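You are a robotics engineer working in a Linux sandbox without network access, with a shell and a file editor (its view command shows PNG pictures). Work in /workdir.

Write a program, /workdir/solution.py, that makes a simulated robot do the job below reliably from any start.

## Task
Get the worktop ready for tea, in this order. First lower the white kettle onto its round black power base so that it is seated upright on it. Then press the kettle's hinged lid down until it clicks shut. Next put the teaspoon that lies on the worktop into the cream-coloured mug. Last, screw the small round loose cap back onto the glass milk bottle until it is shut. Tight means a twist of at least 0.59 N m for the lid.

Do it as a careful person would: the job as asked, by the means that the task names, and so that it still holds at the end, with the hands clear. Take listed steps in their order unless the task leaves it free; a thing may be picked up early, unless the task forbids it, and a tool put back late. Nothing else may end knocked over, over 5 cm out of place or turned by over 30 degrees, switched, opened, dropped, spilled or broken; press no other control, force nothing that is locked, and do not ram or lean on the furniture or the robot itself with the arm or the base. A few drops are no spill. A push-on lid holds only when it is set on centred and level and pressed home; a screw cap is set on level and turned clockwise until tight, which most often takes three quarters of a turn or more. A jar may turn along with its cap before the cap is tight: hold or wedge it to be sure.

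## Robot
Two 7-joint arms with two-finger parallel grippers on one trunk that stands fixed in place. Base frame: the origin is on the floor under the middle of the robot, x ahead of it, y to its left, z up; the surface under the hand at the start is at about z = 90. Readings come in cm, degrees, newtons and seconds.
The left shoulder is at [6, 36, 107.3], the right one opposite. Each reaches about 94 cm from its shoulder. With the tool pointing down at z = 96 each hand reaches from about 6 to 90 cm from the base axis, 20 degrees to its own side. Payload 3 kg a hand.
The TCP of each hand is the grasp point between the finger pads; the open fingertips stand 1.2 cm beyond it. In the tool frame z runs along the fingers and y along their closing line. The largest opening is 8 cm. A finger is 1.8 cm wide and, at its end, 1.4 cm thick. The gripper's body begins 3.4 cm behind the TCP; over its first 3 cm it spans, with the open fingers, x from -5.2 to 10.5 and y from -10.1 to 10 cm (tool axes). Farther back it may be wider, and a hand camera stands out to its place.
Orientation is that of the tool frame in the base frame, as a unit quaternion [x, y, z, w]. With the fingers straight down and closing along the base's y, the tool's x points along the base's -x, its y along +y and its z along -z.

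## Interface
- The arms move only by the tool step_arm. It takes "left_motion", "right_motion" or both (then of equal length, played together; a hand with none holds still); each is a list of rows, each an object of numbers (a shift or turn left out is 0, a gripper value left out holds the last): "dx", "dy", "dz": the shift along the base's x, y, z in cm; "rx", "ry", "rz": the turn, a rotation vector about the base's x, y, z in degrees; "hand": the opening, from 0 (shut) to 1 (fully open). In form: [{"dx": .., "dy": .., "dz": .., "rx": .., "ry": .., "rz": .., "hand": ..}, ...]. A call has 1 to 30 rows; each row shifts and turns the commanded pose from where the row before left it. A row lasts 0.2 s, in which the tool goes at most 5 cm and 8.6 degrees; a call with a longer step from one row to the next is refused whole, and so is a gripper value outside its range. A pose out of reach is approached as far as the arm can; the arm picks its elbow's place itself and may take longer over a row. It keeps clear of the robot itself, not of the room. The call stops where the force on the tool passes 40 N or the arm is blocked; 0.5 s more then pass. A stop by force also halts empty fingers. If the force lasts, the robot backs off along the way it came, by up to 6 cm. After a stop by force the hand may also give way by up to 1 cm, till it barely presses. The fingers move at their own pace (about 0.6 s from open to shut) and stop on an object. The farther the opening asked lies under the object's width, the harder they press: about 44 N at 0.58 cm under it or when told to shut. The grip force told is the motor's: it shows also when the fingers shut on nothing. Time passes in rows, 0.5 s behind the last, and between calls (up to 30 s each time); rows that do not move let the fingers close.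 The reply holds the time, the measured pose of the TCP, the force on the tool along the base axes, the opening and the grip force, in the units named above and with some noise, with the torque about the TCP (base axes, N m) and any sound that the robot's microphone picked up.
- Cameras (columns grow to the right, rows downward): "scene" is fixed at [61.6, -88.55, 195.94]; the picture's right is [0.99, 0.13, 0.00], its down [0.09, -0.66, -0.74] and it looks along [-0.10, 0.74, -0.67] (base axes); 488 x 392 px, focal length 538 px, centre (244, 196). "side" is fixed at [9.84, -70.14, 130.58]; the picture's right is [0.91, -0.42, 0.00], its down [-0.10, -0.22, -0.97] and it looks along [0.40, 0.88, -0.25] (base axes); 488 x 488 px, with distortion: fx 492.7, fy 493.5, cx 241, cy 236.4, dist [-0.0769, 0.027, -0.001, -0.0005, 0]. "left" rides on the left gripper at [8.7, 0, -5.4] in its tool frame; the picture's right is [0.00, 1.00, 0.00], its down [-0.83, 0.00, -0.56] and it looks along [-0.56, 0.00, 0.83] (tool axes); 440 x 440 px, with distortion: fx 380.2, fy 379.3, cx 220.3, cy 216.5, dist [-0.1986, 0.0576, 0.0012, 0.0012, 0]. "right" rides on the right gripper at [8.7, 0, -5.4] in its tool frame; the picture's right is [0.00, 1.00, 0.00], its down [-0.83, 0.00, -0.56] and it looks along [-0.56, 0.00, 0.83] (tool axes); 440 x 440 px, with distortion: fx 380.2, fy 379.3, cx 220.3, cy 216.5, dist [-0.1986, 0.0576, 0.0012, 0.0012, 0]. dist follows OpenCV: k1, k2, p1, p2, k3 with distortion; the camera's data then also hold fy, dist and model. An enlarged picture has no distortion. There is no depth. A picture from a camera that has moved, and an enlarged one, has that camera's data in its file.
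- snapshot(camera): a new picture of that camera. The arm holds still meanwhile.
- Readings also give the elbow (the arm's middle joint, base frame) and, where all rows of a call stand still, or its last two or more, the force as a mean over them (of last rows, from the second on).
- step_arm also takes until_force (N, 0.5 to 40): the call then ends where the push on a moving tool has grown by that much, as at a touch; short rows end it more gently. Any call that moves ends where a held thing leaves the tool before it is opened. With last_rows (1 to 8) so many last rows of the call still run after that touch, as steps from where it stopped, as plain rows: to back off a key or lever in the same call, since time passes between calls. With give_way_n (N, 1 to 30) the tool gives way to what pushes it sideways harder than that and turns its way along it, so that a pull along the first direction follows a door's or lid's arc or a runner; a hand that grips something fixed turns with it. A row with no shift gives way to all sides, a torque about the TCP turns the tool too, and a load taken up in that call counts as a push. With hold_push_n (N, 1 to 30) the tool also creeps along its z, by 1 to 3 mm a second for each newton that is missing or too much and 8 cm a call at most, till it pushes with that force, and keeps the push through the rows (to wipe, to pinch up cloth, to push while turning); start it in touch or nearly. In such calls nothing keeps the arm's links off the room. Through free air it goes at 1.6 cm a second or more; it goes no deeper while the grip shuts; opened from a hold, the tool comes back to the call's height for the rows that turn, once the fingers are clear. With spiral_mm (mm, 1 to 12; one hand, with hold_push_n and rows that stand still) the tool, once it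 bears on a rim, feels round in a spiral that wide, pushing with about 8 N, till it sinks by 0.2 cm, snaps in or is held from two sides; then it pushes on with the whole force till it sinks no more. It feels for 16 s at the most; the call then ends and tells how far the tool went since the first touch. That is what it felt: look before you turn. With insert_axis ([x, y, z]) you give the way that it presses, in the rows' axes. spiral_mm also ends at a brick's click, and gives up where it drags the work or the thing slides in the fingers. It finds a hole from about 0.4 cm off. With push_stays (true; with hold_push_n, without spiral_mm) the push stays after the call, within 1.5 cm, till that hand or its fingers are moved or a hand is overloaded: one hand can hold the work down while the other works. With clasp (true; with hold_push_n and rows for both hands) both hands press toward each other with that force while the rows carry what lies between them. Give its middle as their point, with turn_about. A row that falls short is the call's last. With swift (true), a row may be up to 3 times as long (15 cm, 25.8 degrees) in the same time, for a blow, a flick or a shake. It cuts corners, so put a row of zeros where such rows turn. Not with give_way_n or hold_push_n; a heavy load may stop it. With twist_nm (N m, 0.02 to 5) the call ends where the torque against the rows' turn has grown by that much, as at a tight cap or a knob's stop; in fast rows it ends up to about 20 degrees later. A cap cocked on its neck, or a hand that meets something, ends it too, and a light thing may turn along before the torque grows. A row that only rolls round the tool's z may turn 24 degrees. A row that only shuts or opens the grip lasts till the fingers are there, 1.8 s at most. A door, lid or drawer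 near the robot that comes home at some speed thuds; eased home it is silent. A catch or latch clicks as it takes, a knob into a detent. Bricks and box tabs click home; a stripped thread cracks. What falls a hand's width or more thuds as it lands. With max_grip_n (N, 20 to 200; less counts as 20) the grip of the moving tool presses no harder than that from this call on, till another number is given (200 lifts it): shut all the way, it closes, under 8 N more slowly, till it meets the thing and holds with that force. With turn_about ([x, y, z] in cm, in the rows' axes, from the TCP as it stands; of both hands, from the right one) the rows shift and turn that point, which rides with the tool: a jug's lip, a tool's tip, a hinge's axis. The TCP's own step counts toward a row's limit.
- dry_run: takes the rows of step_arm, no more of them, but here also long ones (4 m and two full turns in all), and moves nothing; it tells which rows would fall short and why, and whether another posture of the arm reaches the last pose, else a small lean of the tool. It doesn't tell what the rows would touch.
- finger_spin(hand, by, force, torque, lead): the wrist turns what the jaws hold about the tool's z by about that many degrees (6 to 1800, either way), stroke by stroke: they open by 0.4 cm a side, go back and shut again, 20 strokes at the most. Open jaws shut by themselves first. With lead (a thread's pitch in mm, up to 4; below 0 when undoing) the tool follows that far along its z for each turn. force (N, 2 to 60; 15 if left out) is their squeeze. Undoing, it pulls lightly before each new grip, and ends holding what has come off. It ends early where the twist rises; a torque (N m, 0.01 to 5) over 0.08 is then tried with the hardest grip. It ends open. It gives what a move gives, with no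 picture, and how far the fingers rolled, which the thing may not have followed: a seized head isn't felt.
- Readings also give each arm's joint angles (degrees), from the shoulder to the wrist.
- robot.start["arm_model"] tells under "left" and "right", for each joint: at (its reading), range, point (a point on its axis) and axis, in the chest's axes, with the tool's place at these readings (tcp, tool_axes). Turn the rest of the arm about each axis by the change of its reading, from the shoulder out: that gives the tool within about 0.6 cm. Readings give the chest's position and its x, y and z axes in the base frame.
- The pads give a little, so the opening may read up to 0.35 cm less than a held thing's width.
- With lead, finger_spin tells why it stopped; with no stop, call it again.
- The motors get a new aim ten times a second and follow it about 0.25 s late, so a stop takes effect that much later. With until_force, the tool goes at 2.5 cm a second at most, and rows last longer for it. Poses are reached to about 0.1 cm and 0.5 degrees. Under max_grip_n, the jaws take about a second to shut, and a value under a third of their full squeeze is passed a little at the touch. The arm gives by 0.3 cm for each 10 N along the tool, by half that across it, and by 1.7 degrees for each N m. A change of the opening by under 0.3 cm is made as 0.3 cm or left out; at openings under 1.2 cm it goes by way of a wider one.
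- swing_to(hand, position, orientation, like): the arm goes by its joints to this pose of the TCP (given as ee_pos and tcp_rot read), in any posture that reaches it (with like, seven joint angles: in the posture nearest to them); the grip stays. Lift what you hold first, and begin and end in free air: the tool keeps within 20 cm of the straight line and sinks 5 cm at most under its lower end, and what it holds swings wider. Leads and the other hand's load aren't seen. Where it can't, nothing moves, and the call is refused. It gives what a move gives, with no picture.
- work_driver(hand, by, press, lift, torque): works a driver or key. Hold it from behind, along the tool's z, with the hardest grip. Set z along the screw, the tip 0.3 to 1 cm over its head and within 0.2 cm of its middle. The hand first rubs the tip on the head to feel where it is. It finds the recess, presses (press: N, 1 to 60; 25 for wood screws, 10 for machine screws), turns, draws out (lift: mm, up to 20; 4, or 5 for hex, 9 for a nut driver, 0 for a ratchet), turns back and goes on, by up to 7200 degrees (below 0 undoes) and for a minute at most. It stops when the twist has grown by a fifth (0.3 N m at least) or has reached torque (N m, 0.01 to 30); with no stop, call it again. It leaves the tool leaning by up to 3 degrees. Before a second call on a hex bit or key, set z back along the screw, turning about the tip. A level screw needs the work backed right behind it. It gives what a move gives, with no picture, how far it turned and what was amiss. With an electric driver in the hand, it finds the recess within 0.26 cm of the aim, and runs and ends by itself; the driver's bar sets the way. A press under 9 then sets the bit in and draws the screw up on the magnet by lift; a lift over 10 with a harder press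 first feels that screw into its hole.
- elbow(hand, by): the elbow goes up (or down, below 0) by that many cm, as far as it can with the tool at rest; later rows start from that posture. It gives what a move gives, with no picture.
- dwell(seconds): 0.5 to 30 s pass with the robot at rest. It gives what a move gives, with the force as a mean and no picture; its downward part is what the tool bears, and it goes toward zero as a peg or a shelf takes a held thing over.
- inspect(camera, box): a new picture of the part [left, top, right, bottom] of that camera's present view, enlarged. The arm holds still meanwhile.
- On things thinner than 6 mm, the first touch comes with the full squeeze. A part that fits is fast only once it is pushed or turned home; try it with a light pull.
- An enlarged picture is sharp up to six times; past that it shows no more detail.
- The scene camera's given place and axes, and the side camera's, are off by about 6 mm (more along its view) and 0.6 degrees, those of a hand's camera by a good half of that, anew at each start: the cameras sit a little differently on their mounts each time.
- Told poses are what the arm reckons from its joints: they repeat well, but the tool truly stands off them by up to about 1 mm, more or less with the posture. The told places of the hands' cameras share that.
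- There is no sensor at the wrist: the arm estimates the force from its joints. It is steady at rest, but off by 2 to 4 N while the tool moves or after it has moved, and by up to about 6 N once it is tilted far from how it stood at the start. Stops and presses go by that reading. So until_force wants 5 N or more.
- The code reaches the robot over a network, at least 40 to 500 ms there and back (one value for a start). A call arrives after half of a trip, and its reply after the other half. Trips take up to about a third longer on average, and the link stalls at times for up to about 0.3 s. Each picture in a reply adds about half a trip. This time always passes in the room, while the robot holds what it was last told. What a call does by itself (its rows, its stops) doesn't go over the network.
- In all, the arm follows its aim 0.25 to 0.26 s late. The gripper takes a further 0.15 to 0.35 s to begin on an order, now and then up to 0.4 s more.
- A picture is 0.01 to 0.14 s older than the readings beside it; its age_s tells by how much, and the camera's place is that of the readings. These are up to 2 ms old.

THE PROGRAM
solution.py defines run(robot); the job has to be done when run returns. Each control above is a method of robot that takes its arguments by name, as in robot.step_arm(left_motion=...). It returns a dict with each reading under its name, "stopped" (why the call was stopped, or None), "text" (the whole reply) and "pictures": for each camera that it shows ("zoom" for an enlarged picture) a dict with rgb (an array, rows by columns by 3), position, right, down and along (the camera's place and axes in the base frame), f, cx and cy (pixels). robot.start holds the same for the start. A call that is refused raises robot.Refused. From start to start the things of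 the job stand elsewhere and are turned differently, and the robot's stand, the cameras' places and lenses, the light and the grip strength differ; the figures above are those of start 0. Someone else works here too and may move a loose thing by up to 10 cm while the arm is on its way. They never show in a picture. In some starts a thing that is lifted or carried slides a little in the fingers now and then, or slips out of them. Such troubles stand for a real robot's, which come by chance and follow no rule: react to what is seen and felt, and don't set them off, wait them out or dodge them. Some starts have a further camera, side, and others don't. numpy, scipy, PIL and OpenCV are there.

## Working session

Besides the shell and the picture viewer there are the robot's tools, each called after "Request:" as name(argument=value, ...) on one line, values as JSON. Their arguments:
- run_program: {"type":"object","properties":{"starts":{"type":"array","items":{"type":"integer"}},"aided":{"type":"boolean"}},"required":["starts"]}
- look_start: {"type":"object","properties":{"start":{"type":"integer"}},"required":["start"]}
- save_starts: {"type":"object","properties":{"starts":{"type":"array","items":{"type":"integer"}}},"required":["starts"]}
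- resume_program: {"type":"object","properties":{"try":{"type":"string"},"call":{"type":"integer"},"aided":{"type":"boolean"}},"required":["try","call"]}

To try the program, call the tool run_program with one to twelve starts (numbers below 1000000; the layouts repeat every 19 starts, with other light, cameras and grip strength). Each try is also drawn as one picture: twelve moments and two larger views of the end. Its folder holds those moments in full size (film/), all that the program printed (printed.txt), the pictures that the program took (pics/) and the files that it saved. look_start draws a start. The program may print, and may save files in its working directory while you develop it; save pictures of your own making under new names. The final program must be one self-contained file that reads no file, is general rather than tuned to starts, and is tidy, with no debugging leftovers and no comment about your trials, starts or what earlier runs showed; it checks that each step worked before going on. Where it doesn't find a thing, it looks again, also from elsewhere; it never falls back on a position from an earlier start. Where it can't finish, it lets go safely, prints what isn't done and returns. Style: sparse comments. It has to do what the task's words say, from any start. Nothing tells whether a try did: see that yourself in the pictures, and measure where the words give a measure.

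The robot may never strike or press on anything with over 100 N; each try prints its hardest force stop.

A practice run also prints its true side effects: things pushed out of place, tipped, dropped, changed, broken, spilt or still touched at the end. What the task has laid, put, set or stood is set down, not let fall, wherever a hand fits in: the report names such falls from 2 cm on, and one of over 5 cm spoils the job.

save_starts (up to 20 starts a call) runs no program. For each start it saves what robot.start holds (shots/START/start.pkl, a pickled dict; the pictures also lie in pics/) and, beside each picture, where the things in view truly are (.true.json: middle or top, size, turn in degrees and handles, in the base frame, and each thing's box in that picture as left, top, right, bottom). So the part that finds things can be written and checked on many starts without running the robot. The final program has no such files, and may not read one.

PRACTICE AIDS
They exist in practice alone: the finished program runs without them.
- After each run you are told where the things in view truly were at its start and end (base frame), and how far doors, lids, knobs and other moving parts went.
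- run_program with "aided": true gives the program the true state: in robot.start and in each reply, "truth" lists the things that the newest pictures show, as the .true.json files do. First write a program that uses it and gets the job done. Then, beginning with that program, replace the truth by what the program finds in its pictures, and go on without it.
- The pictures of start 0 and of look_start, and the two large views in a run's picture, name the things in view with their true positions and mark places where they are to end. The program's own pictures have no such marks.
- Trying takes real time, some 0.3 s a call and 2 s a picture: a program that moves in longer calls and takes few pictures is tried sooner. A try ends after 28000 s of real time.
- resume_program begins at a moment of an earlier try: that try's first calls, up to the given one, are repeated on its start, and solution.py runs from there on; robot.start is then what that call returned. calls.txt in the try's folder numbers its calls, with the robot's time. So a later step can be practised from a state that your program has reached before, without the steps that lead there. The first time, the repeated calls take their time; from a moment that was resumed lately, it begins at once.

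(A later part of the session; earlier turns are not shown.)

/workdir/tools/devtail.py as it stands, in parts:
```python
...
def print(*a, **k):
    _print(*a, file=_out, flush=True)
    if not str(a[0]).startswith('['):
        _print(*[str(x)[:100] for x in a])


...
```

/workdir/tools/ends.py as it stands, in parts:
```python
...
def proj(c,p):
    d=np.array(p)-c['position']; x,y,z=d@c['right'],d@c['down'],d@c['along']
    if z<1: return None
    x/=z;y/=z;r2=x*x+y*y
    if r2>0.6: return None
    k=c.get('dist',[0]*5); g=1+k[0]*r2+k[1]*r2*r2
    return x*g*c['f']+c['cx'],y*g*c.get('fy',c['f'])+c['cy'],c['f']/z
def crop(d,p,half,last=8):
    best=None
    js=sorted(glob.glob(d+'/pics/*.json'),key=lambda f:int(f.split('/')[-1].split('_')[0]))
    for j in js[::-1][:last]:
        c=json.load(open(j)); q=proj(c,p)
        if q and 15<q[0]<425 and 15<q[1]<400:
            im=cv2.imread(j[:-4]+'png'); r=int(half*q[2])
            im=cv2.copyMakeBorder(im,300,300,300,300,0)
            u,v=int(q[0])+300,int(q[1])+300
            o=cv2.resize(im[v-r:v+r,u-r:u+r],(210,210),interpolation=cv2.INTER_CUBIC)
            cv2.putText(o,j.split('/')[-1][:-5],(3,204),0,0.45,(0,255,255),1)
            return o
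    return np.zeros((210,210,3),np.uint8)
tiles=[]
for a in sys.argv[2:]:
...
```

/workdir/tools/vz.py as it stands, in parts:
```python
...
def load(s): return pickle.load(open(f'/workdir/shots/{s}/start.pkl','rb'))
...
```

View /workdir/runs/056_start2032/film.png

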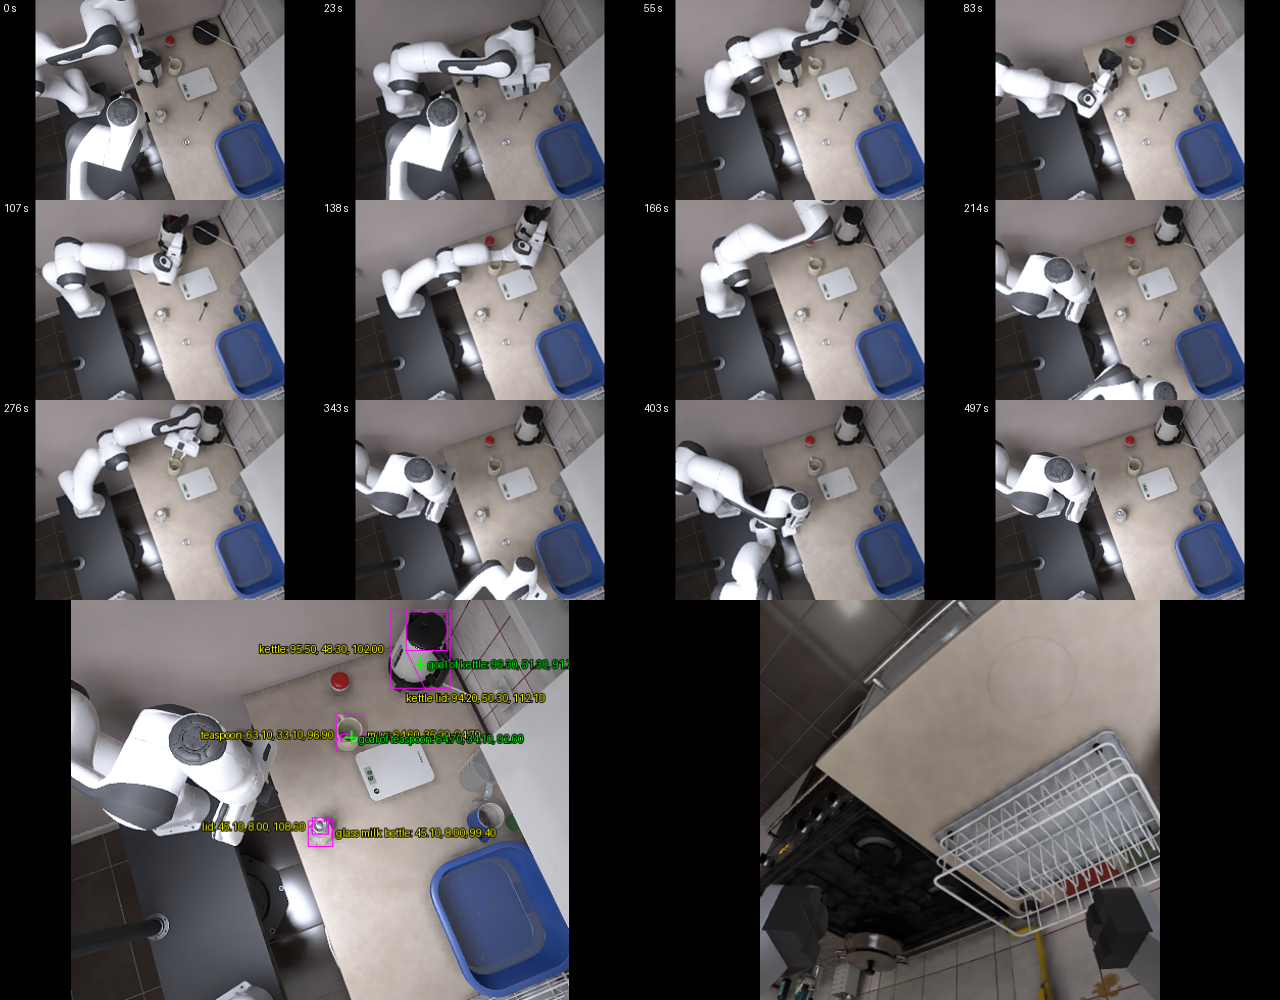

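```bash
cd /workdir && python3 - <<'E'
import sys,json,glob,numpy as np,cv2
sys.argv=['x']
src=open('tools/ends.py').read().split('tiles=[]')[0]
exec(src)
d='runs/056_start2032'
js=sorted(glob.glob(d+'/pics/*.json'),key=lambda f:int(f.split('/')[-1].split('_')[0]))
out=[]
for j in js:
    c=json.load(open(j)); q=proj(c,[96.3,51.3,92])
    if q and 40<q[0]<400 and 40<q[1]<400:
        print(j,np.round(q,1))
        out.append(j)
ims=[]
for j in out[:6]:
    im=cv2.imread(j[:-4]+'png'); cv2.putText(im,j.split('/')[-1],(3,20),0,0.6,(0,255,255),1); ims.append(im)
while len(ims)<6: ims.append(0*ims[0])
cv2.imwrite('viz/cord18.png',np.vstack([np.hstack(ims[:3]),np.hstack(ims[3:])]))
E
ls old; for r in 026 027 028 035 036 037 038 039 054; do echo == $r; grep -n "def .*cord\|def clear_base\|def sweep\|def lift" runs/${r}_start18/solution.py; done
```

```text
runs/056_start2032/pics/000_left.json [291.1 328.3   5. ]
runs/056_start2032/pics/000_scene.json [341.5  61.6   2.9]
runs/056_start2032/pics/002_left.json [291.  328.4   5. ]
runs/056_start2032/pics/015_left.json [222.5 286.9   6.9]
runs/056_start2032/pics/037_left.json [212.7 202.6  11.6]
runs/056_start2032/pics/045_left.json [130.7  98.2   5.9]
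runs/056_start2032/pics/049_left.json [124.8 105.3   6.3]
runs/056_start2032/pics/054_left.json [124.2 112.    6.6]
runs/056_start2032/pics/057_left.json [113.8 114.1   6.7]
runs/056_start2032/pics/061_left.json [109.5 157.5   7. ]
runs/056_start2032/pics/065_left.json [ 74.5 183.7   7.3]
runs/056_start2032/pics/068_left.json [ 46.5 210.4   7.8]
runs/056_start2032/pics/107_left.json [191.7 229.2   7.2]
runs/056_start2032/pics/119_left.json [208.  220.3   5.9]
runs/056_start2032/pics/133_left.json [287.  238.5   6.3]
runs/056_start2032/pics/192_left.json [251.8 269.    5.5]
c_rig.py
final_057.py
final_063.py
sol_018.py
src1
src_025
src_034
src_035
src_036
src_039_drag
src_045
src_050
src_053
src_057
src_062
== 026
105:def lifted(T, height):
== 027
== 028
== 035
105:def lifted(T, height):
== 036
105:def lifted(T, height):
974:def cord_over(picture, base, room):
== 037
105:def lifted(T, height):
974:def cord_over(picture, base, room):
1440:    def drag_base(self, cord, n=3000):
1533:    def clear_base(self):
2110:def _(old, self, cord):
== 038
105:def lifted(T, height):
974:def cord_over(picture, base, room):
1440:    def base_drags(self, hand, cord, n=20000):
1455:    def drag_base(self, cord):
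1540:    def clear_base(self):
2117:def _(old, self, cord):
== 039
105:def lifted(T, height):
974:def cord_over(picture, base, room):
1439:    def base_drags(self, hand, cord, n=20000):
1455:    def drag_base(self, cord):
1546:    def clear_base(self):
2124:def _(old, self, cord):
== 054
105:def lifted(T, height):
983:def cord_over(picture, base, room):Traceback (most recent call last):
  File "<stdin>", line 17, in <module>
    return _nx.concatenate(arrs, 1, dtype=dtype, casting=casting)
           ~~~~~~~~~~~~~~~^^^^^^^^^^^^^^^^^^^^^^^^^^^^^^^^^^^^^^^
ValueError: all the input array dimensions except for the concatenation axis must match exactly, but along dimension 0, the array at index 0 has size 440 and the array at index 1 has size 392
```

View /workdir/viz/cord18.png

```text
The path /workdir/viz/cord18.png does not exist. Please provide a valid path.
```

```bash
cd /workdir && python3 - <<'E'
import cv2,numpy as np
d='runs/056_start2032/pics/'
ims=[cv2.resize(cv2.imread(d+n+'.png'),(640,640),interpolation=cv2.INTER_CUBIC) for n in ['015_left','037_left','045_left','107_left']]
cv2.imwrite('viz/cord18.png',np.vstack([np.hstack(ims[:2]),np.hstack(ims[2:])]))
E
sed -n '1439,1475p;1540,1565p' runs/039_start18/solution.py; for r in 037_start18 038_start18 038_start37 039_start18 039_start37; do echo == $r; grep -v "^ " runs/$r/printed.txt | cut -c1-150 | tail -8; done
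```

```text
    def base_drags(self, hand, cord, n=20000):
        """Ways of dragging the base nearer with the fingertips, at best from behind the cord and till it tightens."""
        pose, base, plug = self.at["base"], place(self.at["base"]), apply(self.room, level(PLUG))
        spots, shoulder = base + draw(0, 6, (n, 1)) * heading(draw(0, 360, n)), self.rig.arms[hand].shoulder
        cord = level(cord, TOP)
        gaps = spacing(spots, cord)
        behind = norm(spots - shoulder) > norm(cord - shoulder)[gaps.argmin(1)]
        spans = np.where(behind, norm(cord - plug).max() - 1, norm(base - plug)) - draw(0, 3, n)
        ways = plug + spans[:, None] * heading(bearing(base - plug) + draw(-30, 30, n)) - base
        gain, room = norm(base - shoulder) - norm(base + ways - shoulder), self.room_around("base", shifted(pose, ways))
        fine = (gaps.min(1) > 2) & (room > 1.5) & (gain > 4)
        tips = (spots[:, None] + ways[:, None] * np.c_[[0, 0, 0, 0.3, 0.6, 1, 1]] + xyz(0, 0, [10, 6, 2.4, 2.4, 2.4, 2.4, 10]))
        merit = spans + 0.5 * np.minimum(room, 4) + 0.5 * np.minimum(gain, 8) - 0.2 * norm(ways)
        azimuths = bearing(base - shoulder) + draw(-50, 50, fine.sum())
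        return self.finger_ways(hand, "base", BASE_ROOM, tips[fine], azimuths, merit[fine])

    def drag_base(self, cord):
        """Drags the base away from its plug, so that the cord pulls it round and swings off its top."""
        rig, hand = self.rig, self.hands_for(place(self.at["base"]))[0]
        paths, plans = self.base_drags(hand, cord)
        if not plans:
            self.carry(hand, "kettle", self.turnings(hand, 19))
            self.locate_kettle()
            paths, plans = self.base_drags(hand, cord)
        rig.grip(hand, 0)
        path = paths[self.reach(hand, plans).index]
        try:
            if rig.glide(hand, lifted(path[2], -1.5), 0.3, until_force=8):
                rig.move(hand, shifted(rig.pose(hand), place(path[5]) - place(path[2])), 0.5)
        finally:
            self.rise(hand)

    def entries(self, n):
        """Offsets from the base's middle at which the kettle can come down clear of a cord that crosses it."""
        if "cord" not in self.at:
            return np.zeros((n, 3))
        offsets = draw(2.5, 12, (3000, 1)) * heading(draw(0, 360, 3000))

    def locate_base(self):
        """Finds the base anew; gives the points at which its cord crosses it."""
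        self.locate("base")
        return cord_over(self.sights["base"][-1], self.at["base"], self.room)

    def clear_base(self):
        """Gets the cord off the middle of the base, and notes as an obstacle what is left of it over the edge."""
        cord = self.locate_base()
        for _ in range(3):
            if (norm(level(cord - place(self.at["base"]))) < 4).sum() > 2:
                self.drag_base(cord)
                cord = self.locate_base()
        if len(cord) > 2:
            self.kinds["cord"] = Kind(Solid(balls=[(x, y, TOP + z, 0.6) for x, y, _ in cord for z in (3, 4.7)]), *[None] * 4)
            self.note("cord", frame())

    def locate_kettle(self):
        if self.rig.clicks:
            self.kinds["kettle"] = kettle_kind(0)
        self.locate("kettle")

    def seat_kettle(self):
        self.at.pop("cord", None)
        self.survey()
        self.locate_kettle()
== 037_start18
seat_kettle: there is no free way for the left arm
seat_kettle: there is no free way for the left arm
== 038_start18
== 038_start37
== 039_start18
seat_kettle: the base's recess is not to be felt
seat_kettle: the base's recess is not to be felt
== 039_start37
seat_kettle: there is no way to carry the kettle
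```

View /workdir/viz/cord18.png

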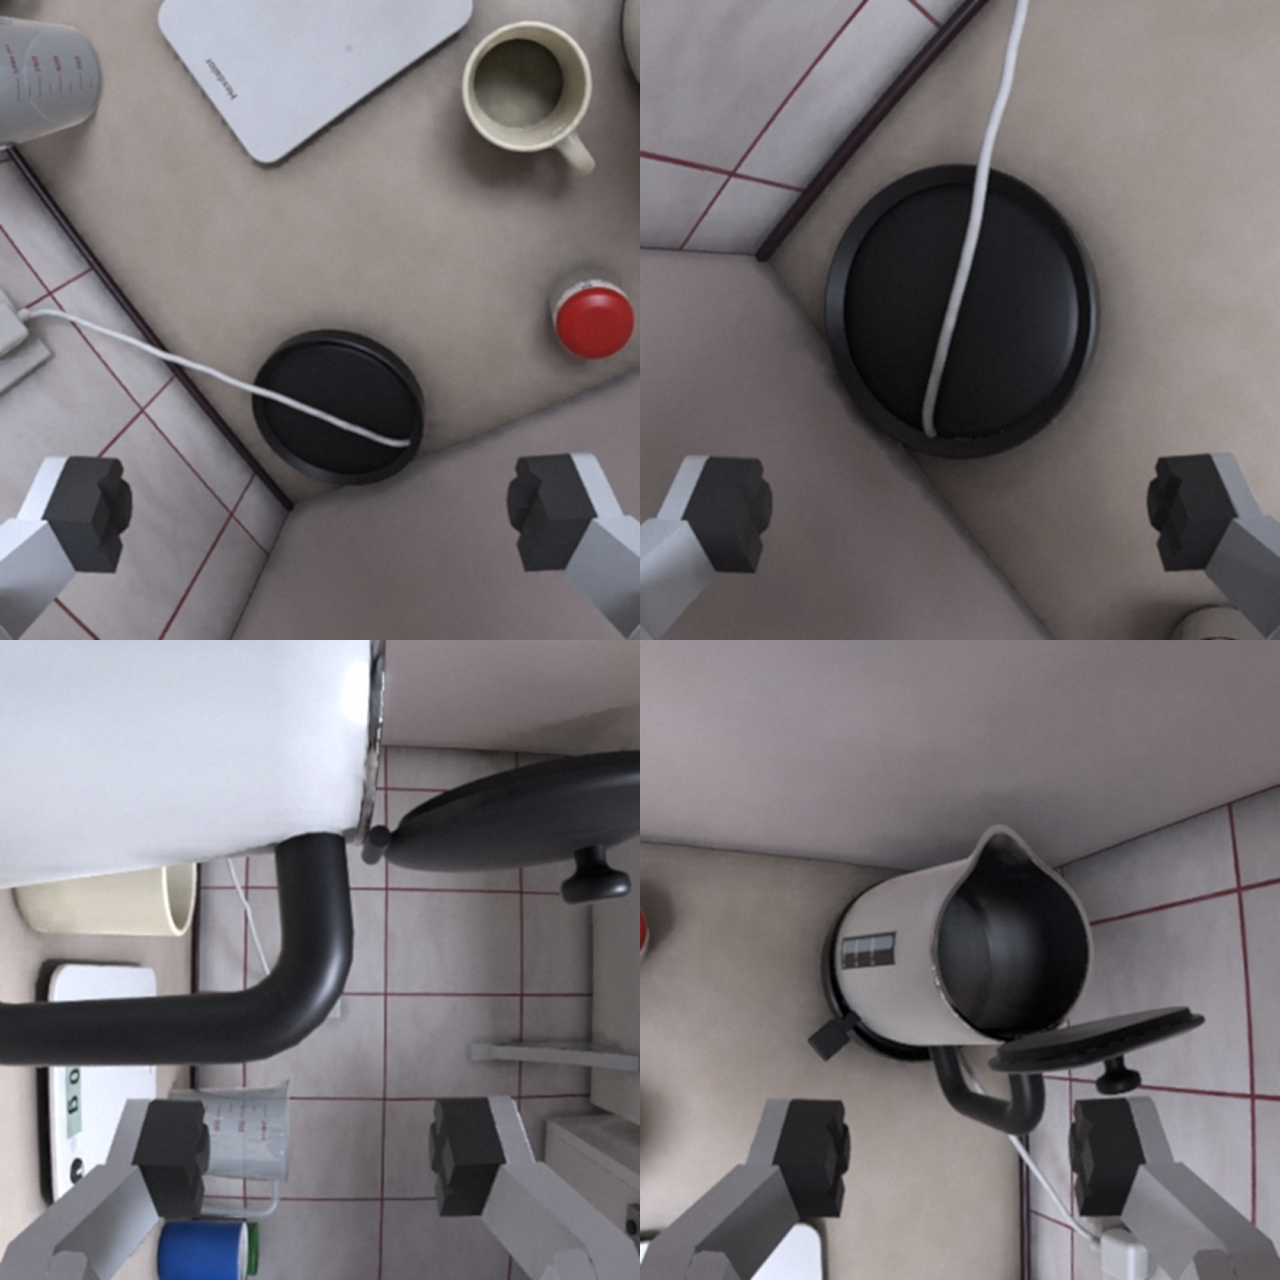

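```bash
cd /workdir && ls runs/063_start2065/pics/*.png | sed 's/.*\///' | tr '\n' ' '; echo; awk '$2>380 && $2<850' runs/063_start2065/calls.txt | awk '{printf "%s:%s:%s ", $1,$2,substr($4,1,4)}' | fold -w 220
```

```text
000_left.png 000_right.png 000_scene.png 000_side.png 002_left.png 004_right.png 008_left.png 012_left.png 015_left.png 019_left.png 025_right.png 028_right.png 035_left.png 038_left.png 045_left.png 048_left.png 053_left.png 057_left.png 060_left.png 064_left.png 068_left.png 071_left.png 075_left.png 078_left.png 082_left.png 085_left.png 089_left.png 092_left.png 096_left.png 103_left.png 114_left.png 124_left.png 133_left.png 137_left.png 140_left.png 144_right.png 147_right.png 153_left.png 158_right.png 164_right.png 174_right.png 177_right.png 186_left.png 191_left.png 194_left.png 197_left.png 201_right.png 204_right.png 210_right.png 214_left.png 221_right.png 224_right.png 248_left.png 251_left.png 259_right.png 265_right.png 271_right.png 292_left.png 295_left.png 298_left.png 302_right.png 305_right.png 310_left.png 313_left.png 317_left.png 322_right.png 325_right.png 329_left.png 332_left.png 335_left.png 338_right.png 341_right.png 346_right.png 353_right.png 356_right.png 362_left.png 365_left.png 399_left.png 402_left.png 405_left.png 408_right.png 412_right.png 415_left.png 418_left.png 421_left.png 424_right.png 427_right.png 430_left.png 433_left.png 437_right.png 441_right.png 444_right.png 449_right.png 456_right.png 460_right.png 466_left.png 469_left.png 492_left.png 495_left.png 498_left.png 501_right.png 504_right.png 509_right.png 516_right.png 519_right.png 539_left.png 
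200:380.4:step 201:383.0:step 202:384.1:step 203:385.8:step 204:388.3:step 205:389.6:swin 206:391.8:swin 207:393.9:swin 208:395.8:step 209:398.4:swin 210:400.9:swin 211:402.2:swin 212:403.4:dwel 213:403.6:snap 214:406.9:
step 215:408.1:dwel 216:408.3:snap 217:410.9:step 218:413.1:step 219:415.3:step 220:418.5:swin 221:420.9:swin 222:422.1:dwel 223:422.3:snap 224:427.0:step 225:429.2:step 226:430.1:step 227:431.8:step 228:433.0:dwel 229:4
33.1:snap 230:438.6:step 231:440.7:swin 232:442.1:swin 233:443.3:dwel 234:443.6:snap 235:446.0:step 236:449.0:step 237:466.9:step 238:468.2:step 239:469.4:step 240:471.1:step 241:473.8:step 242:475.5:step 243:478.1:step 
244:479.4:swin 245:481.5:swin 246:483.6:swin 247:485.0:swin 248:487.4:swin 249:490.4:swin 250:493.2:swin 251:495.3:swin 252:496.5:dwel 253:496.7:snap 254:498.7:swin 255:499.9:dwel 256:500.1:snap 257:502.6:swin 258:503.8:
dwel 259:504.0:snap 260:506.1:swin 261:507.9:swin 262:509.1:dwel 263:509.3:snap 264:511.3:swin 265:512.5:dwel 266:512.6:snap 267:519.8:swin 268:522.1:swin 269:523.4:dwel 270:523.5:snap 271:526.9:swin 272:528.1:dwel 273:5
28.3:snap 274:530.9:swin 275:532.8:swin 276:534.0:dwel 277:534.2:snap 278:536.4:swin 279:537.4:swin 280:540.3:swin 281:541.5:dwel 282:541.7:snap 283:543.5:swin 284:544.8:dwel 285:545.0:snap 286:548.7:swin 287:550.0:dwel 
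288:550.1:snap 289:552.9:swin 290:554.1:dwel 291:554.3:snap 292:557.3:swin 293:558.5:dwel 294:558.6:snap 295:561.4:swin 296:562.6:dwel 297:562.9:snap 298:565.1:swin 299:566.4:dwel 300:566.6:snap 301:570.3:swin 302:572.7:
swin 303:574.6:swin 304:575.8:dwel 305:576.0:snap 306:578.1:swin 307:583.5:step 308:586.3:swin 309:588.3:swin 310:589.5:dwel 311:589.7:snap 312:592.6:step 313:593.8:dwel 314:594.0:snap 315:596.6:step 316:598.6:step 317:6
00.3:step 318:602.9:swin 319:604.1:dwel 320:604.3:snap 321:606.3:step 322:607.5:dwel 323:607.7:snap 324:610.6:step 325:612.8:step 326:614.3:step 327:615.8:step 328:617.3:step 329:618.8:step 330:620.3:step 331:621.8:step 
332:623.3:step 333:624.8:step 334:626.3:step 335:627.8:step 336:629.4:step 337:630.9:step 338:632.4:step 339:633.9:step 340:635.4:step 341:636.9:step 342:638.4:step 343:639.5:step 344:642.0:step 345:644.1:step 346:646.6:
step 347:648.4:step 348:650.9:step 349:654.8:swin 350:658.0:swin 351:660.0:swin 352:662.0:swin 353:664.0:swin 354:665.2:dwel 355:665.4:snap 356:667.1:swin 357:668.3:dwel 358:668.5:snap 359:670.7:swin 360:671.9:dwel 361:6
72.1:snap 362:674.0:swin 363:675.2:dwel 364:675.4:snap 365:677.9:swin 366:679.1:dwel 367:679.3:snap 368:685.8:swin 369:687.0:dwel 370:687.2:snap 371:689.3:swin 372:690.5:dwel 373:690.7:snap 374:693.2:swin 375:694.4:dwel 
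376:694.6:snap 377:696.3:swin 378:697.5:dwel 379:697.7:snap 380:700.1:swin 381:701.3:dwel 382:701.5:snap 383:707.7:swin 384:708.9:dwel 385:709.1:snap 386:712.0:swin 387:713.2:dwel 388:713.5:snap 389:716.1:swin 390:717.3:
dwel 391:717.5:snap 392:719.1:swin 393:720.7:swin 394:721.9:dwel 395:722.1:snap 396:723.8:swin 397:725.0:dwel 398:725.2:snap 399:729.2:swin 400:731.6:swin 401:734.1:swin 402:735.3:dwel 403:735.5:snap 404:738.2:swin 405:7
44.0:step 406:746.2:swin 407:749.1:swin 408:751.1:swin 409:752.3:dwel 410:752.5:snap 411:755.6:step 412:756.8:dwel 413:757.0:snap 414:759.6:step 415:761.3:step 416:762.6:step 417:765.6:swin 418:766.8:dwel 419:767.0:snap 
420:768.7:step 421:770.0:dwel 422:770.1:snap 423:772.8:step 424:774.5:step 425:776.0:step 426:777.3:step 427:778.6:step 428:779.9:step 429:781.2:step 430:782.5:step 431:783.8:step 432:785.1:step 433:786.4:step 434:788.8:
step 435:791.3:step 436:793.0:step 437:795.5:step 438:797.8:swin 439:799.4:swin 440:801.6:swin 441:803.7:swin 442:805.4:swin 443:806.6:dwel 444:806.8:snap 445:808.6:swin 446:809.8:dwel 447:810.0:snap 448:811.9:swin 449:8
13.1:dwel 450:813.3:snap 451:816.4:swin 452:817.6:dwel 453:817.8:snap 454:820.7:swin 455:821.9:dwel 456:822.1:snap 457:827.8:swin 458:830.4:swin 459:832.9:swin 460:834.1:dwel 461:834.4:snap 462:837.1:swin 463:841.3:step 
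464:843.8:swin 465:846.4:swin 466:847.6:dwel 467:847.8:snap 
```

```bash
cd /workdir && cat > tools/tile.py <<'E'
import sys,cv2,numpy as np
d,out=sys.argv[1:3]; ims=[]
for n in sys.argv[3:]:
    im=cv2.resize(cv2.imread(f'runs/{d}/pics/{n}.png'),(420,420)); cv2.putText(im,n,(3,20),0,0.6,(0,255,255),2); ims.append(im)
while len(ims)%3: ims.append(0*ims[0])
cv2.imwrite(out,np.vstack([np.hstack(ims[i:i+3]) for i in range(0,len(ims),3)]))
E
python3 tools/tile.py 063_start2065 viz/t.png 259_right 265_right 271_right 346_right 353_right 356_right 362_left 460_right 466_left; python3 - <<'E'
import json
for n in ['259_right','265_right','271_right','353_right','356_right','362_left','365_left','466_left','469_left']:
    print(n,json.load(open(f'/workdir/runs/063_start2065/pics/{n}.json'))['position'])
E
```

```text
259_right [67.36, -21.52, 106.66]
265_right [67.5, -21.35, 96.63]
271_right [64.3, -0.87, 119.98]
353_right [54.96, -18.11, 105.8]
356_right [55.29, -13.15, 105.67]
362_left [47.24, -4.82, 120.09]
365_left [47.24, -4.96, 118.32]
466_left [47.7, -6.47, 120.09]
469_left [47.55, -6.46, 118.25]
```

View /workdir/viz/t.png

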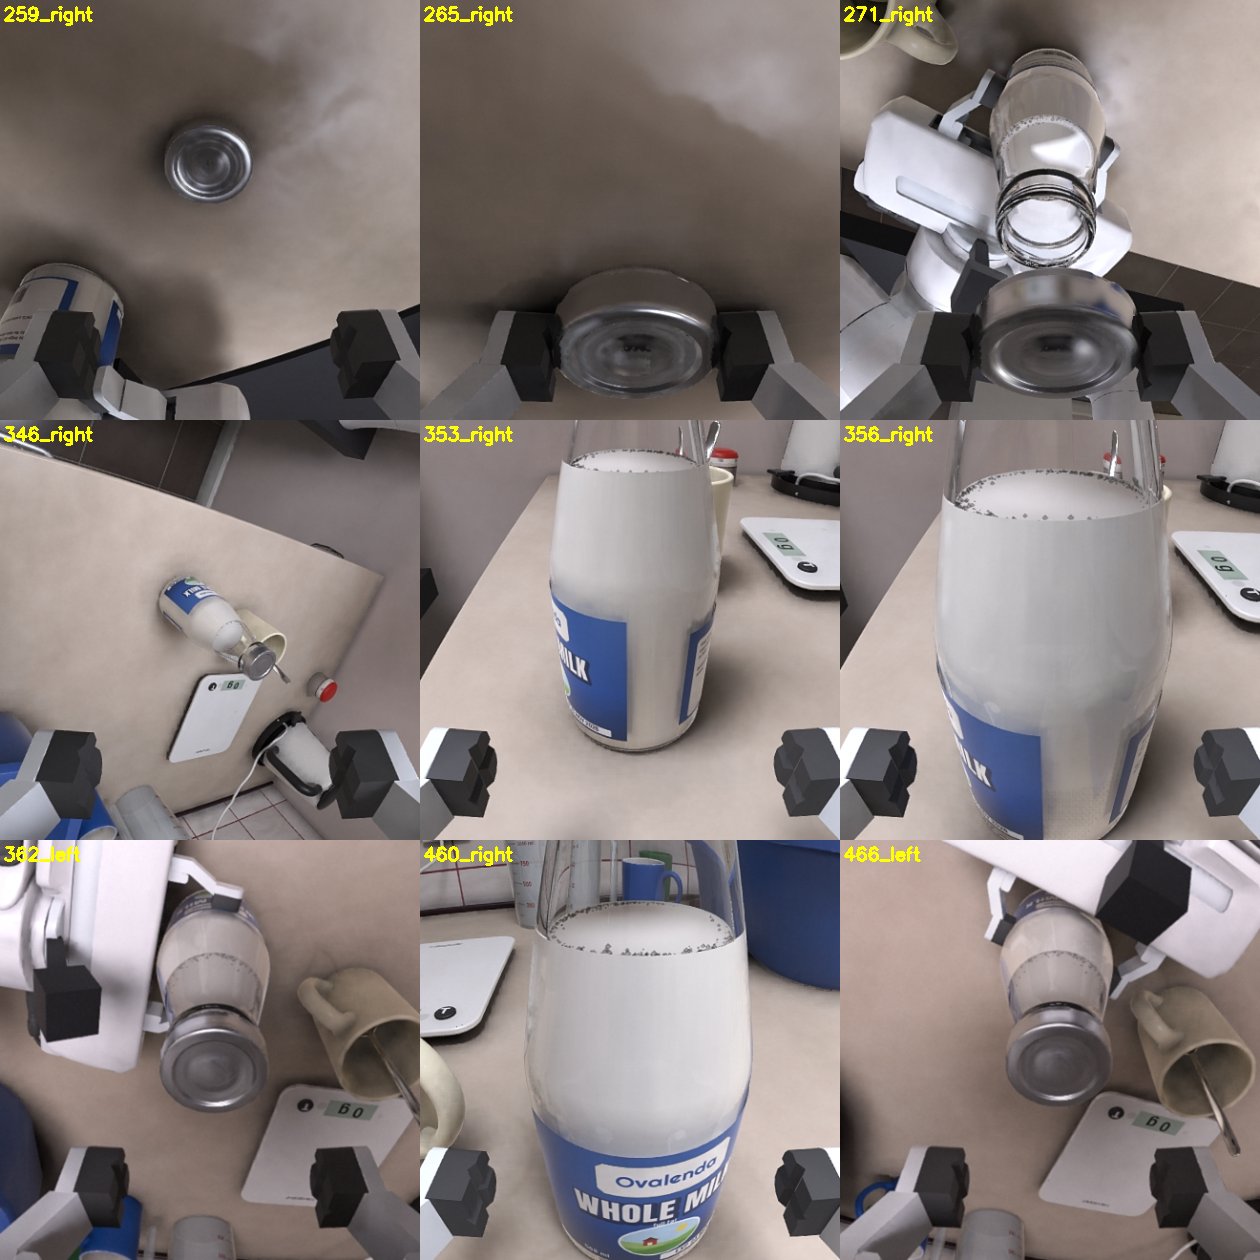

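```bash
cd /workdir && cat tools/lg.sh; ls runs/062_start3003; sed -n 1,200p tools/devtail.py | grep -n "glide\|def _log\|rows" | head; for s in 2048 3003 4013 4014 5000 5007; do echo == $s; W=220 tools/lg.sh 062 $s | grep -i "until_force': 8\|until_force=8\|spiral\|screw\|seat_cap" | tail -6; done
```

```text
#!/bin/bash
# lg.sh run start [extra exclusion regex]
f=$(ls -d /workdir/runs/$(printf %03d $1)_start$2)/log.txt
grep -vE "reach |find (basin|scale|timer)|truth: moved mug|^[a-z_]+: ${3:+|$3}" $f | sed -E 's/; the commanded.*heard/ heard/; s/  +/ /g' | cut -c1-${W:-200}
calls.txt
film
film.png
log.txt
meta.json
pics
printed.txt
solution.py
44:def _log(*a):
== 2048
== 3003
== 4013
== 4014
== 5000
== 5007ls: cannot access '/workdir/runs/050_start2048': No such file or directory
grep: /log.txt: No such file or directory
ls: cannot access '/workdir/runs/050_start3003': No such file or directory
grep: /log.txt: No such file or directory
ls: cannot access '/workdir/runs/050_start4013': No such file or directory
grep: /log.txt: No such file or directory
ls: cannot access '/workdir/runs/050_start4014': No such file or directory
grep: /log.txt: No such file or directory
ls: cannot access '/workdir/runs/050_start5000': No such file or directory
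grep: /log.txt: No such file or directory
ls: cannot access '/workdir/runs/050_start5007': No such file or directory
grep: /log.txt: No such file or directory
```

```bash
cd /workdir && for s in 2048 3003 4013 4014 5000 5007; do echo == $s; W=200 tools/lg.sh 62 $s | grep -n -i -B1 -A1 "until_force.\{0,4\}8\|spiral" | tail -0;  W=200 tools/lg.sh 62 $s | awk '/hold_push/{last=NR} {a[NR]=$0} END{for(i=1;i<=NR;i++) if(a[i]~/spiral/ || (a[i]~/until_force/ && (a[i-1]~/hold_push/))) print a[i-1] "\n" a[i] "\n--"}'; done
```

```text
== 2048
== 3003
== 4013
== 4014
== 5000
== 5007
```

```bash
cd /workdir && sed -n 44,110p tools/devtail.py; W=180 tools/lg.sh 62 3003 | tail -70 | head -48
```

```text
def _log(*a):
    print('[%5.1f #%d p%d]' % (_STATE['t'], _STATE['calls'], _STATE['n']), *a, flush=True)


def _patch(cls, name):
    def deco(f):
        old = getattr(cls, name)
        setattr(cls, name, lambda self, *a, **k: f(old, self, *a, **k))
    return deco


@_patch(Rig, 'call')
def _(old, self, name, **k):
    _STATE['calls'] += 1
    try:
        r = old(self, name, **k)
    except Trouble as e:
        _log('REFUSED', e, np.round(k.get('like', 0)), np.round(k.get('position', 0)), 'from', self.joints('left').round(), self.joints('right').round())
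        raise
    _STATE['t'] = r.get('t', _STATE['t'])
    for t in filter(_wanted, r.get('truth') or []):
        p = _T.get(t['name'])
        if p and 'now' in t and abs(t['now'] - p['now']) > 1:
            _log('   truth:', t['name'], p['now'], '->', t['now'])
        if p and t['name'] in _NAMES.values() and norm(np.subtract(t.get('centre', t.get('top')), p.get('centre', p.get('top')))) > 1 and name == 'snapshot':
            _log('   truth: moved', t['name'], p.get('centre', p.get('top')), '->', t.get('centre', t.get('top')), t.get('yaw'), t.get('tilt'))
        _T[t['name']] = t
    if (r.get('stopped') and not (k.get('until_force') and 'as much as was asked' in r['stopped'] and len(_STATE.get('down', '')))) or r.get('heard'):
        _log('   ', name, 'stopped:', (r.get('stopped') or '')[:110], 'heard:', r.get('heard'))
    return r


@_patch(Rig, 'snapshot')
def _(old, self, hand):
    p = old(self, hand)
    tool = self.pose(hand)
    k = _STATE['k']
    _STATE['n'] += 1
    _META.append(dict(hand=hand, tool=tool.tolist(), mount=self.mounts[hand].tolist(), opening=self.opening(hand), tag=_STATE['tag'], t=_STATE['t'],
                      truth=self.read.get('truth'), at={n: v.tolist() for n, v in k.at.items()} if k else {}, room=k.room.tolist() if k else None))
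    return p


@_patch(Kitchen, '__init__')
def _(old, self, rig):
    old(self, rig)
    _STATE['k'] = self
    for t in filter(_wanted, rig.robot.start.get('truth') or []):
        _T[t['name']] = t
    _STATE['k'] = self
    _log('room', place(self.room), yaw_of(self.room))


@_patch(Kitchen, 'survey')
def _(old, self, *a):
    _STATE['tag'] = 'survey'
    r = old(self, *a)
    _log('surveyed; room', place(self.room), yaw_of(self.room), r)
    _STATE['tag'] = ''
    return r


@_patch(Kitchen, 'locate')
def _(old, self, name, *a, **k):
    _STATE['tag'] = 'locate ' + name
    try:
        return old(self, name, *a, **k)
[309.2 #166 p39] spoon_in_hand 0.00 rolled False pitch 2 shift [0. 0. 0.] centre [63.49 3.54 98.66] None
[312.2 #167 p39] set_down right 0.28 [-0.1, -1.7, -0.4] [0.01, -0.12, 0.31] 0.67
[324.7 #174 p40] spoon_in_mug 0.47
[324.7 #174 p40] ===== cap_bottle
[342.4 #190 p45] find mug 0.73 at [ 62.69 2.74 90. -100.59]
[342.4 #190 p45] find bottle 0.59 at [75.35 -2.76 90. 0.03]
[342.4 #190 p45] find cap 0.71 at [ 54.99 -12.14 90. 0.03]
[352.9 #193 p45] surveyed; room [109.62 61.8 90. ] -0.1166900658399807 None
[357.9 #197 p46] find cap 0.66 at [ 55.21 -12.02 90. 0.03]
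[361.9 #200 p47] find bottle 0.58 at [75.32 -2.76 90. 0.03]
[365.3 #202 p47] carry bottle left from [75.32 -2.76 90. ] yaw [0. 0.] to [48.07 14.21 90. ] entry [0. 0.] lifts [1 1 4 4 4 4 4 4 4 1 1 1] open 7.0
[396.8 #207 p48] confirm bottle 0.55 at [75.02 -2.88 90. 0.03]
[400.8 #210 p49] confirm bottle 0.47 at [75.02 -2.88 90. 0.03]
[405.6 #212 p49] grip left 4.32 45.5 [ 75.04 -2.88 106. ]
[423.4 #222 p49] set_down left 0.02 [-2.8, 0.2, -3.5] [-0.09, -0.18, 0.61] 4.32
[429.2 #225 p49] legs [1.2 w4.32 ] [2.0 w4.32 ] [3.7 w4.32 ] [3.7 w4.32 ] [3.7 w4.32 ] [3.7 w4.32 ] [1.3 w4.32 ] [1.3 w4.32 ] [1.3 w4.32 ]
[444.6 #234 p50] confirm bottle 0.43 at [48.11 14.16 90. 0.01]
[448.6 #237 p51] confirm bottle 0.50 at [48.11 14.16 90. 0.01]
[453.5 #239 p51] grip right 6.89 44.9 [47.49 14.25 96.51]
[459.4 #243 p52] confirm cap 0.52 at [ 54.99 -11.97 90. 0.03]
[465.9 #245 p52] set_down left -0.11 [1.0, 1.0, 1.4] [-0.14, 0.05, -0.04] 6.53
[468.8 #247 p52] grip left 4.2 44.8 [ 55.04 -12.03 91.33]
[469.9 #249 p53] streaks 0.038 tilt None
[478.1 #253 p54] cap_is_held [0.56 0.54 0.36 0.34 0.28 0.24 0.11 0.02 0.01] at [ 48.12 14.14 113.46 30.09]
[478.1 #253 p54] confirm bottle 0.52 at [48.08 14.19 90. 0.01]
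[483.5 #255 p54] set_down left -0.16 [0.1, 0.4, 1.4] [-0.04, 0.11, -0.18] 4.2
[483.5 #255 p54] seat_cap [-0.01 0.01 -0.16] 4.2
[516.5 #280 p54] screwed 0.98 sweep 310 [ 48.06 14.22 109.2 ]
[516.5 #280 p54] twists 4 5 12 19 6 -7 7 13 -3 17 4 -6 9 -6 -3 -4 47 68 86 74 68 60 25 70 104
[516.5 #280 p54] sides 4 3 2 2 1 1 1 2 2 2 2 1 1 2 1 2 1 1 2 2 3 2 0 2 2
[518.0 #281 p54] let go [-0.16, -0.27, 0.27] [-0.4, 1.7, 1.5]
[524.8 #284 p54] ===== return_bottle
[555.5 #306 p59] find mug 0.79 at [ 62.59 2.51 90. -101. ]
[555.5 #306 p59] find bottle 0.60 at [48.18 13.89 90. 0.01]
[566.1 #309 p59] surveyed; room [109.77 61.95 90. ] -0.1166900658399807 None
[568.4 #312 p60] find bottle 0.60 at [47.93 14.51 90. 0.01]
[569.7 #313 p60] carry bottle left from [47.93 14.51 90. ] yaw [0. 0.] to [76.94 -3.07 90. ] entry [0. 0.] lifts [1 1 4 4 4 4 4 4 4 4 4 1] open 7.0
[580.1 #319 p61] confirm bottle 0.36 at [47.94 14.51 90. 0.01]
[584.1 #322 p62] confirm bottle 0.27 at [47.99 14.46 90. 0.01]
[588.9 #324 p62] grip left 4.37 44.5 [ 48.02 14.49 106.02]
[597.2 #329 p62] set_down left 0.61 [-0.8, 0.0, -2.5] [-0.06, -0.14, 0.45] 4.08
[603.8 #332 p62] legs [1.3 w4.37 ] [1.6 w4.08 LOOSE] [1.7 w4.08 LOOSE] [1.4 w4.08 LOOSE]
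[603.8 #332 p62] TROUBLE the bottle slid in the fingers
[603.8 #332 p62] ===== return_bottle
[625.3 #351 p67] find mug 0.82 at [ 62.67 2.75 90. -100.73]
[625.3 #351 p67] find bottle 0.48 at [48.17 14.46 90. 0.2 ]
[635.1 #354 p67] surveyed; room [109.77 61.85 90. ] 0.16978883172543088 None
[637.5 #357 p68] find bottle 0.59 at [47.9 14.61 90. 0.2 ]
```

```bash
cd /workdir && grep -n "glide\|pull" tools/devtail.py | head; for s in 2048 3003 4013 4014 5000 5007; do echo == $s; W=230 tools/lg.sh 62 $s | sed -n '/cap_is_held/,/let go/p' | grep -v "confirm\|sides"; done; grep -h "screwed" runs/05[3-6]*/log.txt runs/062*/log.txt | awk '{print $(NF-7),$(NF-6),$(NF-5),$(NF-4)}' | head -0; grep -h "seat_cap \[" runs/06*/log.txt | cut -c1-100; for f in runs/05[3-6]*/log.txt; do grep -A3 "confirm bottle" $f | grep -B0 "set_down" | tail -0; done; grep -h -A4 "cap_is_held" runs/05[3-6]*/log.txt | grep set_down | awk '{for(i=1;i<=NF;i++) if($i=="set_down") printf "%s ", $(i+2)}'
```

```text
== 2048
[623.0 #333 p76] cap_is_held [0.54 0.49 0.33 0.31 0.28 0.23 0.13 0.08 0.08] at [ 65.58 10.52 113.48 50.15]
[628.0 #335 p76] set_down left 0.38 [1.0, -1.3, 2.2] [0.13, 0.1, 0.01] 4.22
[631.9 #336 p76] seat_cap [-0.13 -0.2 -0.18] 4.22
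[671.3 #359 p76] grip left 4.22 40.2 [ 65.55 10.28 108.89]
[673.9 #361 p76] screwed 0.92 sweep 260 [ 65.58 10.31 108.87]
[673.9 #361 p76] twists 17 -1 1 13 -3 -2 6 3 2 5 -1 2 6 1 3 3 36 69 77 94
[675.4 #362 p76] let go [0.11, 0.15, 0.07] [1.2, 0.2, -0.2]
== 3003
[478.1 #253 p54] cap_is_held [0.56 0.54 0.36 0.34 0.28 0.24 0.11 0.02 0.01] at [ 48.12 14.14 113.46 30.09]
[483.5 #255 p54] set_down left -0.16 [0.1, 0.4, 1.4] [-0.04, 0.11, -0.18] 4.2
[483.5 #255 p54] seat_cap [-0.01 0.01 -0.16] 4.2
[516.5 #280 p54] screwed 0.98 sweep 310 [ 48.06 14.22 109.2 ]
[516.5 #280 p54] twists 4 5 12 19 6 -7 7 13 -3 17 4 -6 9 -6 -3 -4 47 68 86 74 68 60 25 70 104
[518.0 #281 p54] let go [-0.16, -0.27, 0.27] [-0.4, 1.7, 1.5]
== 4013
[1102.3 #604 p125] cap_is_held [0.29 0.24 0.41 0.45 0.28 0.23 0.22 0.13 0.03] at [ 41.54 -2.88 113.45 99.8 ]
[1107.1 #606 p125] set_down right 0.59 [0.2, -0.1, 3.4] [0.03, -0.08, 0.03] 4.19
[1110.8 #607 p125] seat_cap [-0.14 -0.07 0.04] 4.19
[1149.5 #630 p125] grip right 4.22 45.2 [ 41.45 -2.84 109.21]
[1152.0 #632 p125] screwed 1.01 sweep 260 [ 41.48 -2.85 109.2 ]
[1152.0 #632 p125] twists -3 -13 -7 13 4 -19 -9 -11 0 -6 11 -8 12 -5 -6 -3 37 63 75 93
[1153.6 #633 p125] let go [-0.1, 0.09, -0.12] [0.0, 0.5, 2.1]
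== 4014
[784.6 #406 p62] cap_is_held [ 0.29 0.3 0.15 0.08 0.1 0.01 -0.03 -0.04 -0. ] at [ 71.72 9.34 113.47 69.76]
[789.7 #408 p62] set_down left 0.36 [0.2, 0.1, 0.9] [0.03, 0.01, 0.0] 4.25
[793.8 #409 p62] seat_cap [-0.1 -0.01 -0.21] 4.25
[832.0 #432 p62] grip left 4.24 47.9 [ 71.43 9.27 108.8 ]
[842.0 #440 p62] screwed 0.79 sweep 260 [ 71.49 9.23 108.77]
[842.0 #440 p62] twists -4 2 5 3 -2 -3 -6 -3 -8 3 -3 -1 2 9 2 1 45 45 51 67 75 76 65 58 22 46
[843.4 #441 p62] let go [0.06, -0.22, 0.0] [-0.9, -0.8, 0.5]
== 5000
[538.6 #274 p61] cap_is_held [0.51 0.4 0.54 0.51 0.35 0.24 0.21 0.16 0. ] at [ 44.31 14.7 113.41 59.85]
[543.0 #276 p61] set_down left 0.59 [1.1, 0.7, 0.8] [0.01, 0.17, 0.11] 4.19
[546.9 #277 p61] seat_cap [0.13 0.11 0.04] 4.19
[573.2 #297 p61] screwed 0.96 sweep 310 [ 44.4 14.74 109.47]
[573.2 #297 p61] twists -5 -11 3 -2 -10 -3 -4 11 -1 -1 -5 -1 -8 2 1 4 49 68 68 92
[575.4 #298 p61] let go [0.08, 0.03, 0.0] [-0.2, 0.8, -0.4]
== 5007
[557.2 #267 p62] cap_is_held [ 0.51 0.41 0.34 0.27 0.22 0.07 0.04 -0.02 -0.08] at [ 45.7 16.56 113.42 39.77]
[563.0 #269 p62] set_down left 0.34 [1.2, 2.0, 2.1] [-0.26, 0.21, 0.02] 4.22
[566.7 #270 p62] seat_cap [-0.16 0.09 -0.17] 4.22
[609.0 #293 p62] grip left 4.22 39.9 [ 45.95 16.65 108.94]
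[610.4 #294 p62] screwed 0.88 sweep 260 [ 45.96 16.67 108.94]
[610.4 #294 p62] twists -10 -19 -2 2 -16 -8 -7 -2 -5 -14 -6 -1 1 -4 1 -5 46 61 80
[612.2 #295 p62] let go [-0.2, 0.28, 0.01] [1.8, 2.0, -1.2]
[631.9 #336 p76] seat_cap [-0.13 -0.2  -0.18] 4.22
[483.5 #255 p54] seat_cap [-0.01  0.01 -0.16] 4.2
[1110.8 #607 p125] seat_cap [-0.14 -0.07  0.04] 4.19
[793.8 #409 p62] seat_cap [-0.1  -0.01 -0.21] 4.25
[546.9 #277 p61] seat_cap [0.13 0.11 0.04] 4.19
[566.7 #270 p62] seat_cap [-0.16  0.09 -0.17] 4.22
-0.17 -0.13 -0.20 0.36 0.56 0.35 0.41 0.38 0.40 0.36 0.40 -0.06 -0.19 0.35 0.39 0.36 -0.22 0.37 0.35 -0.22 -0.16 -0.17 -0.19 0.36 -0.16 -0.18 0.48 -0.18 0.39 -0.16 0.41 -0.18 0.37 
```

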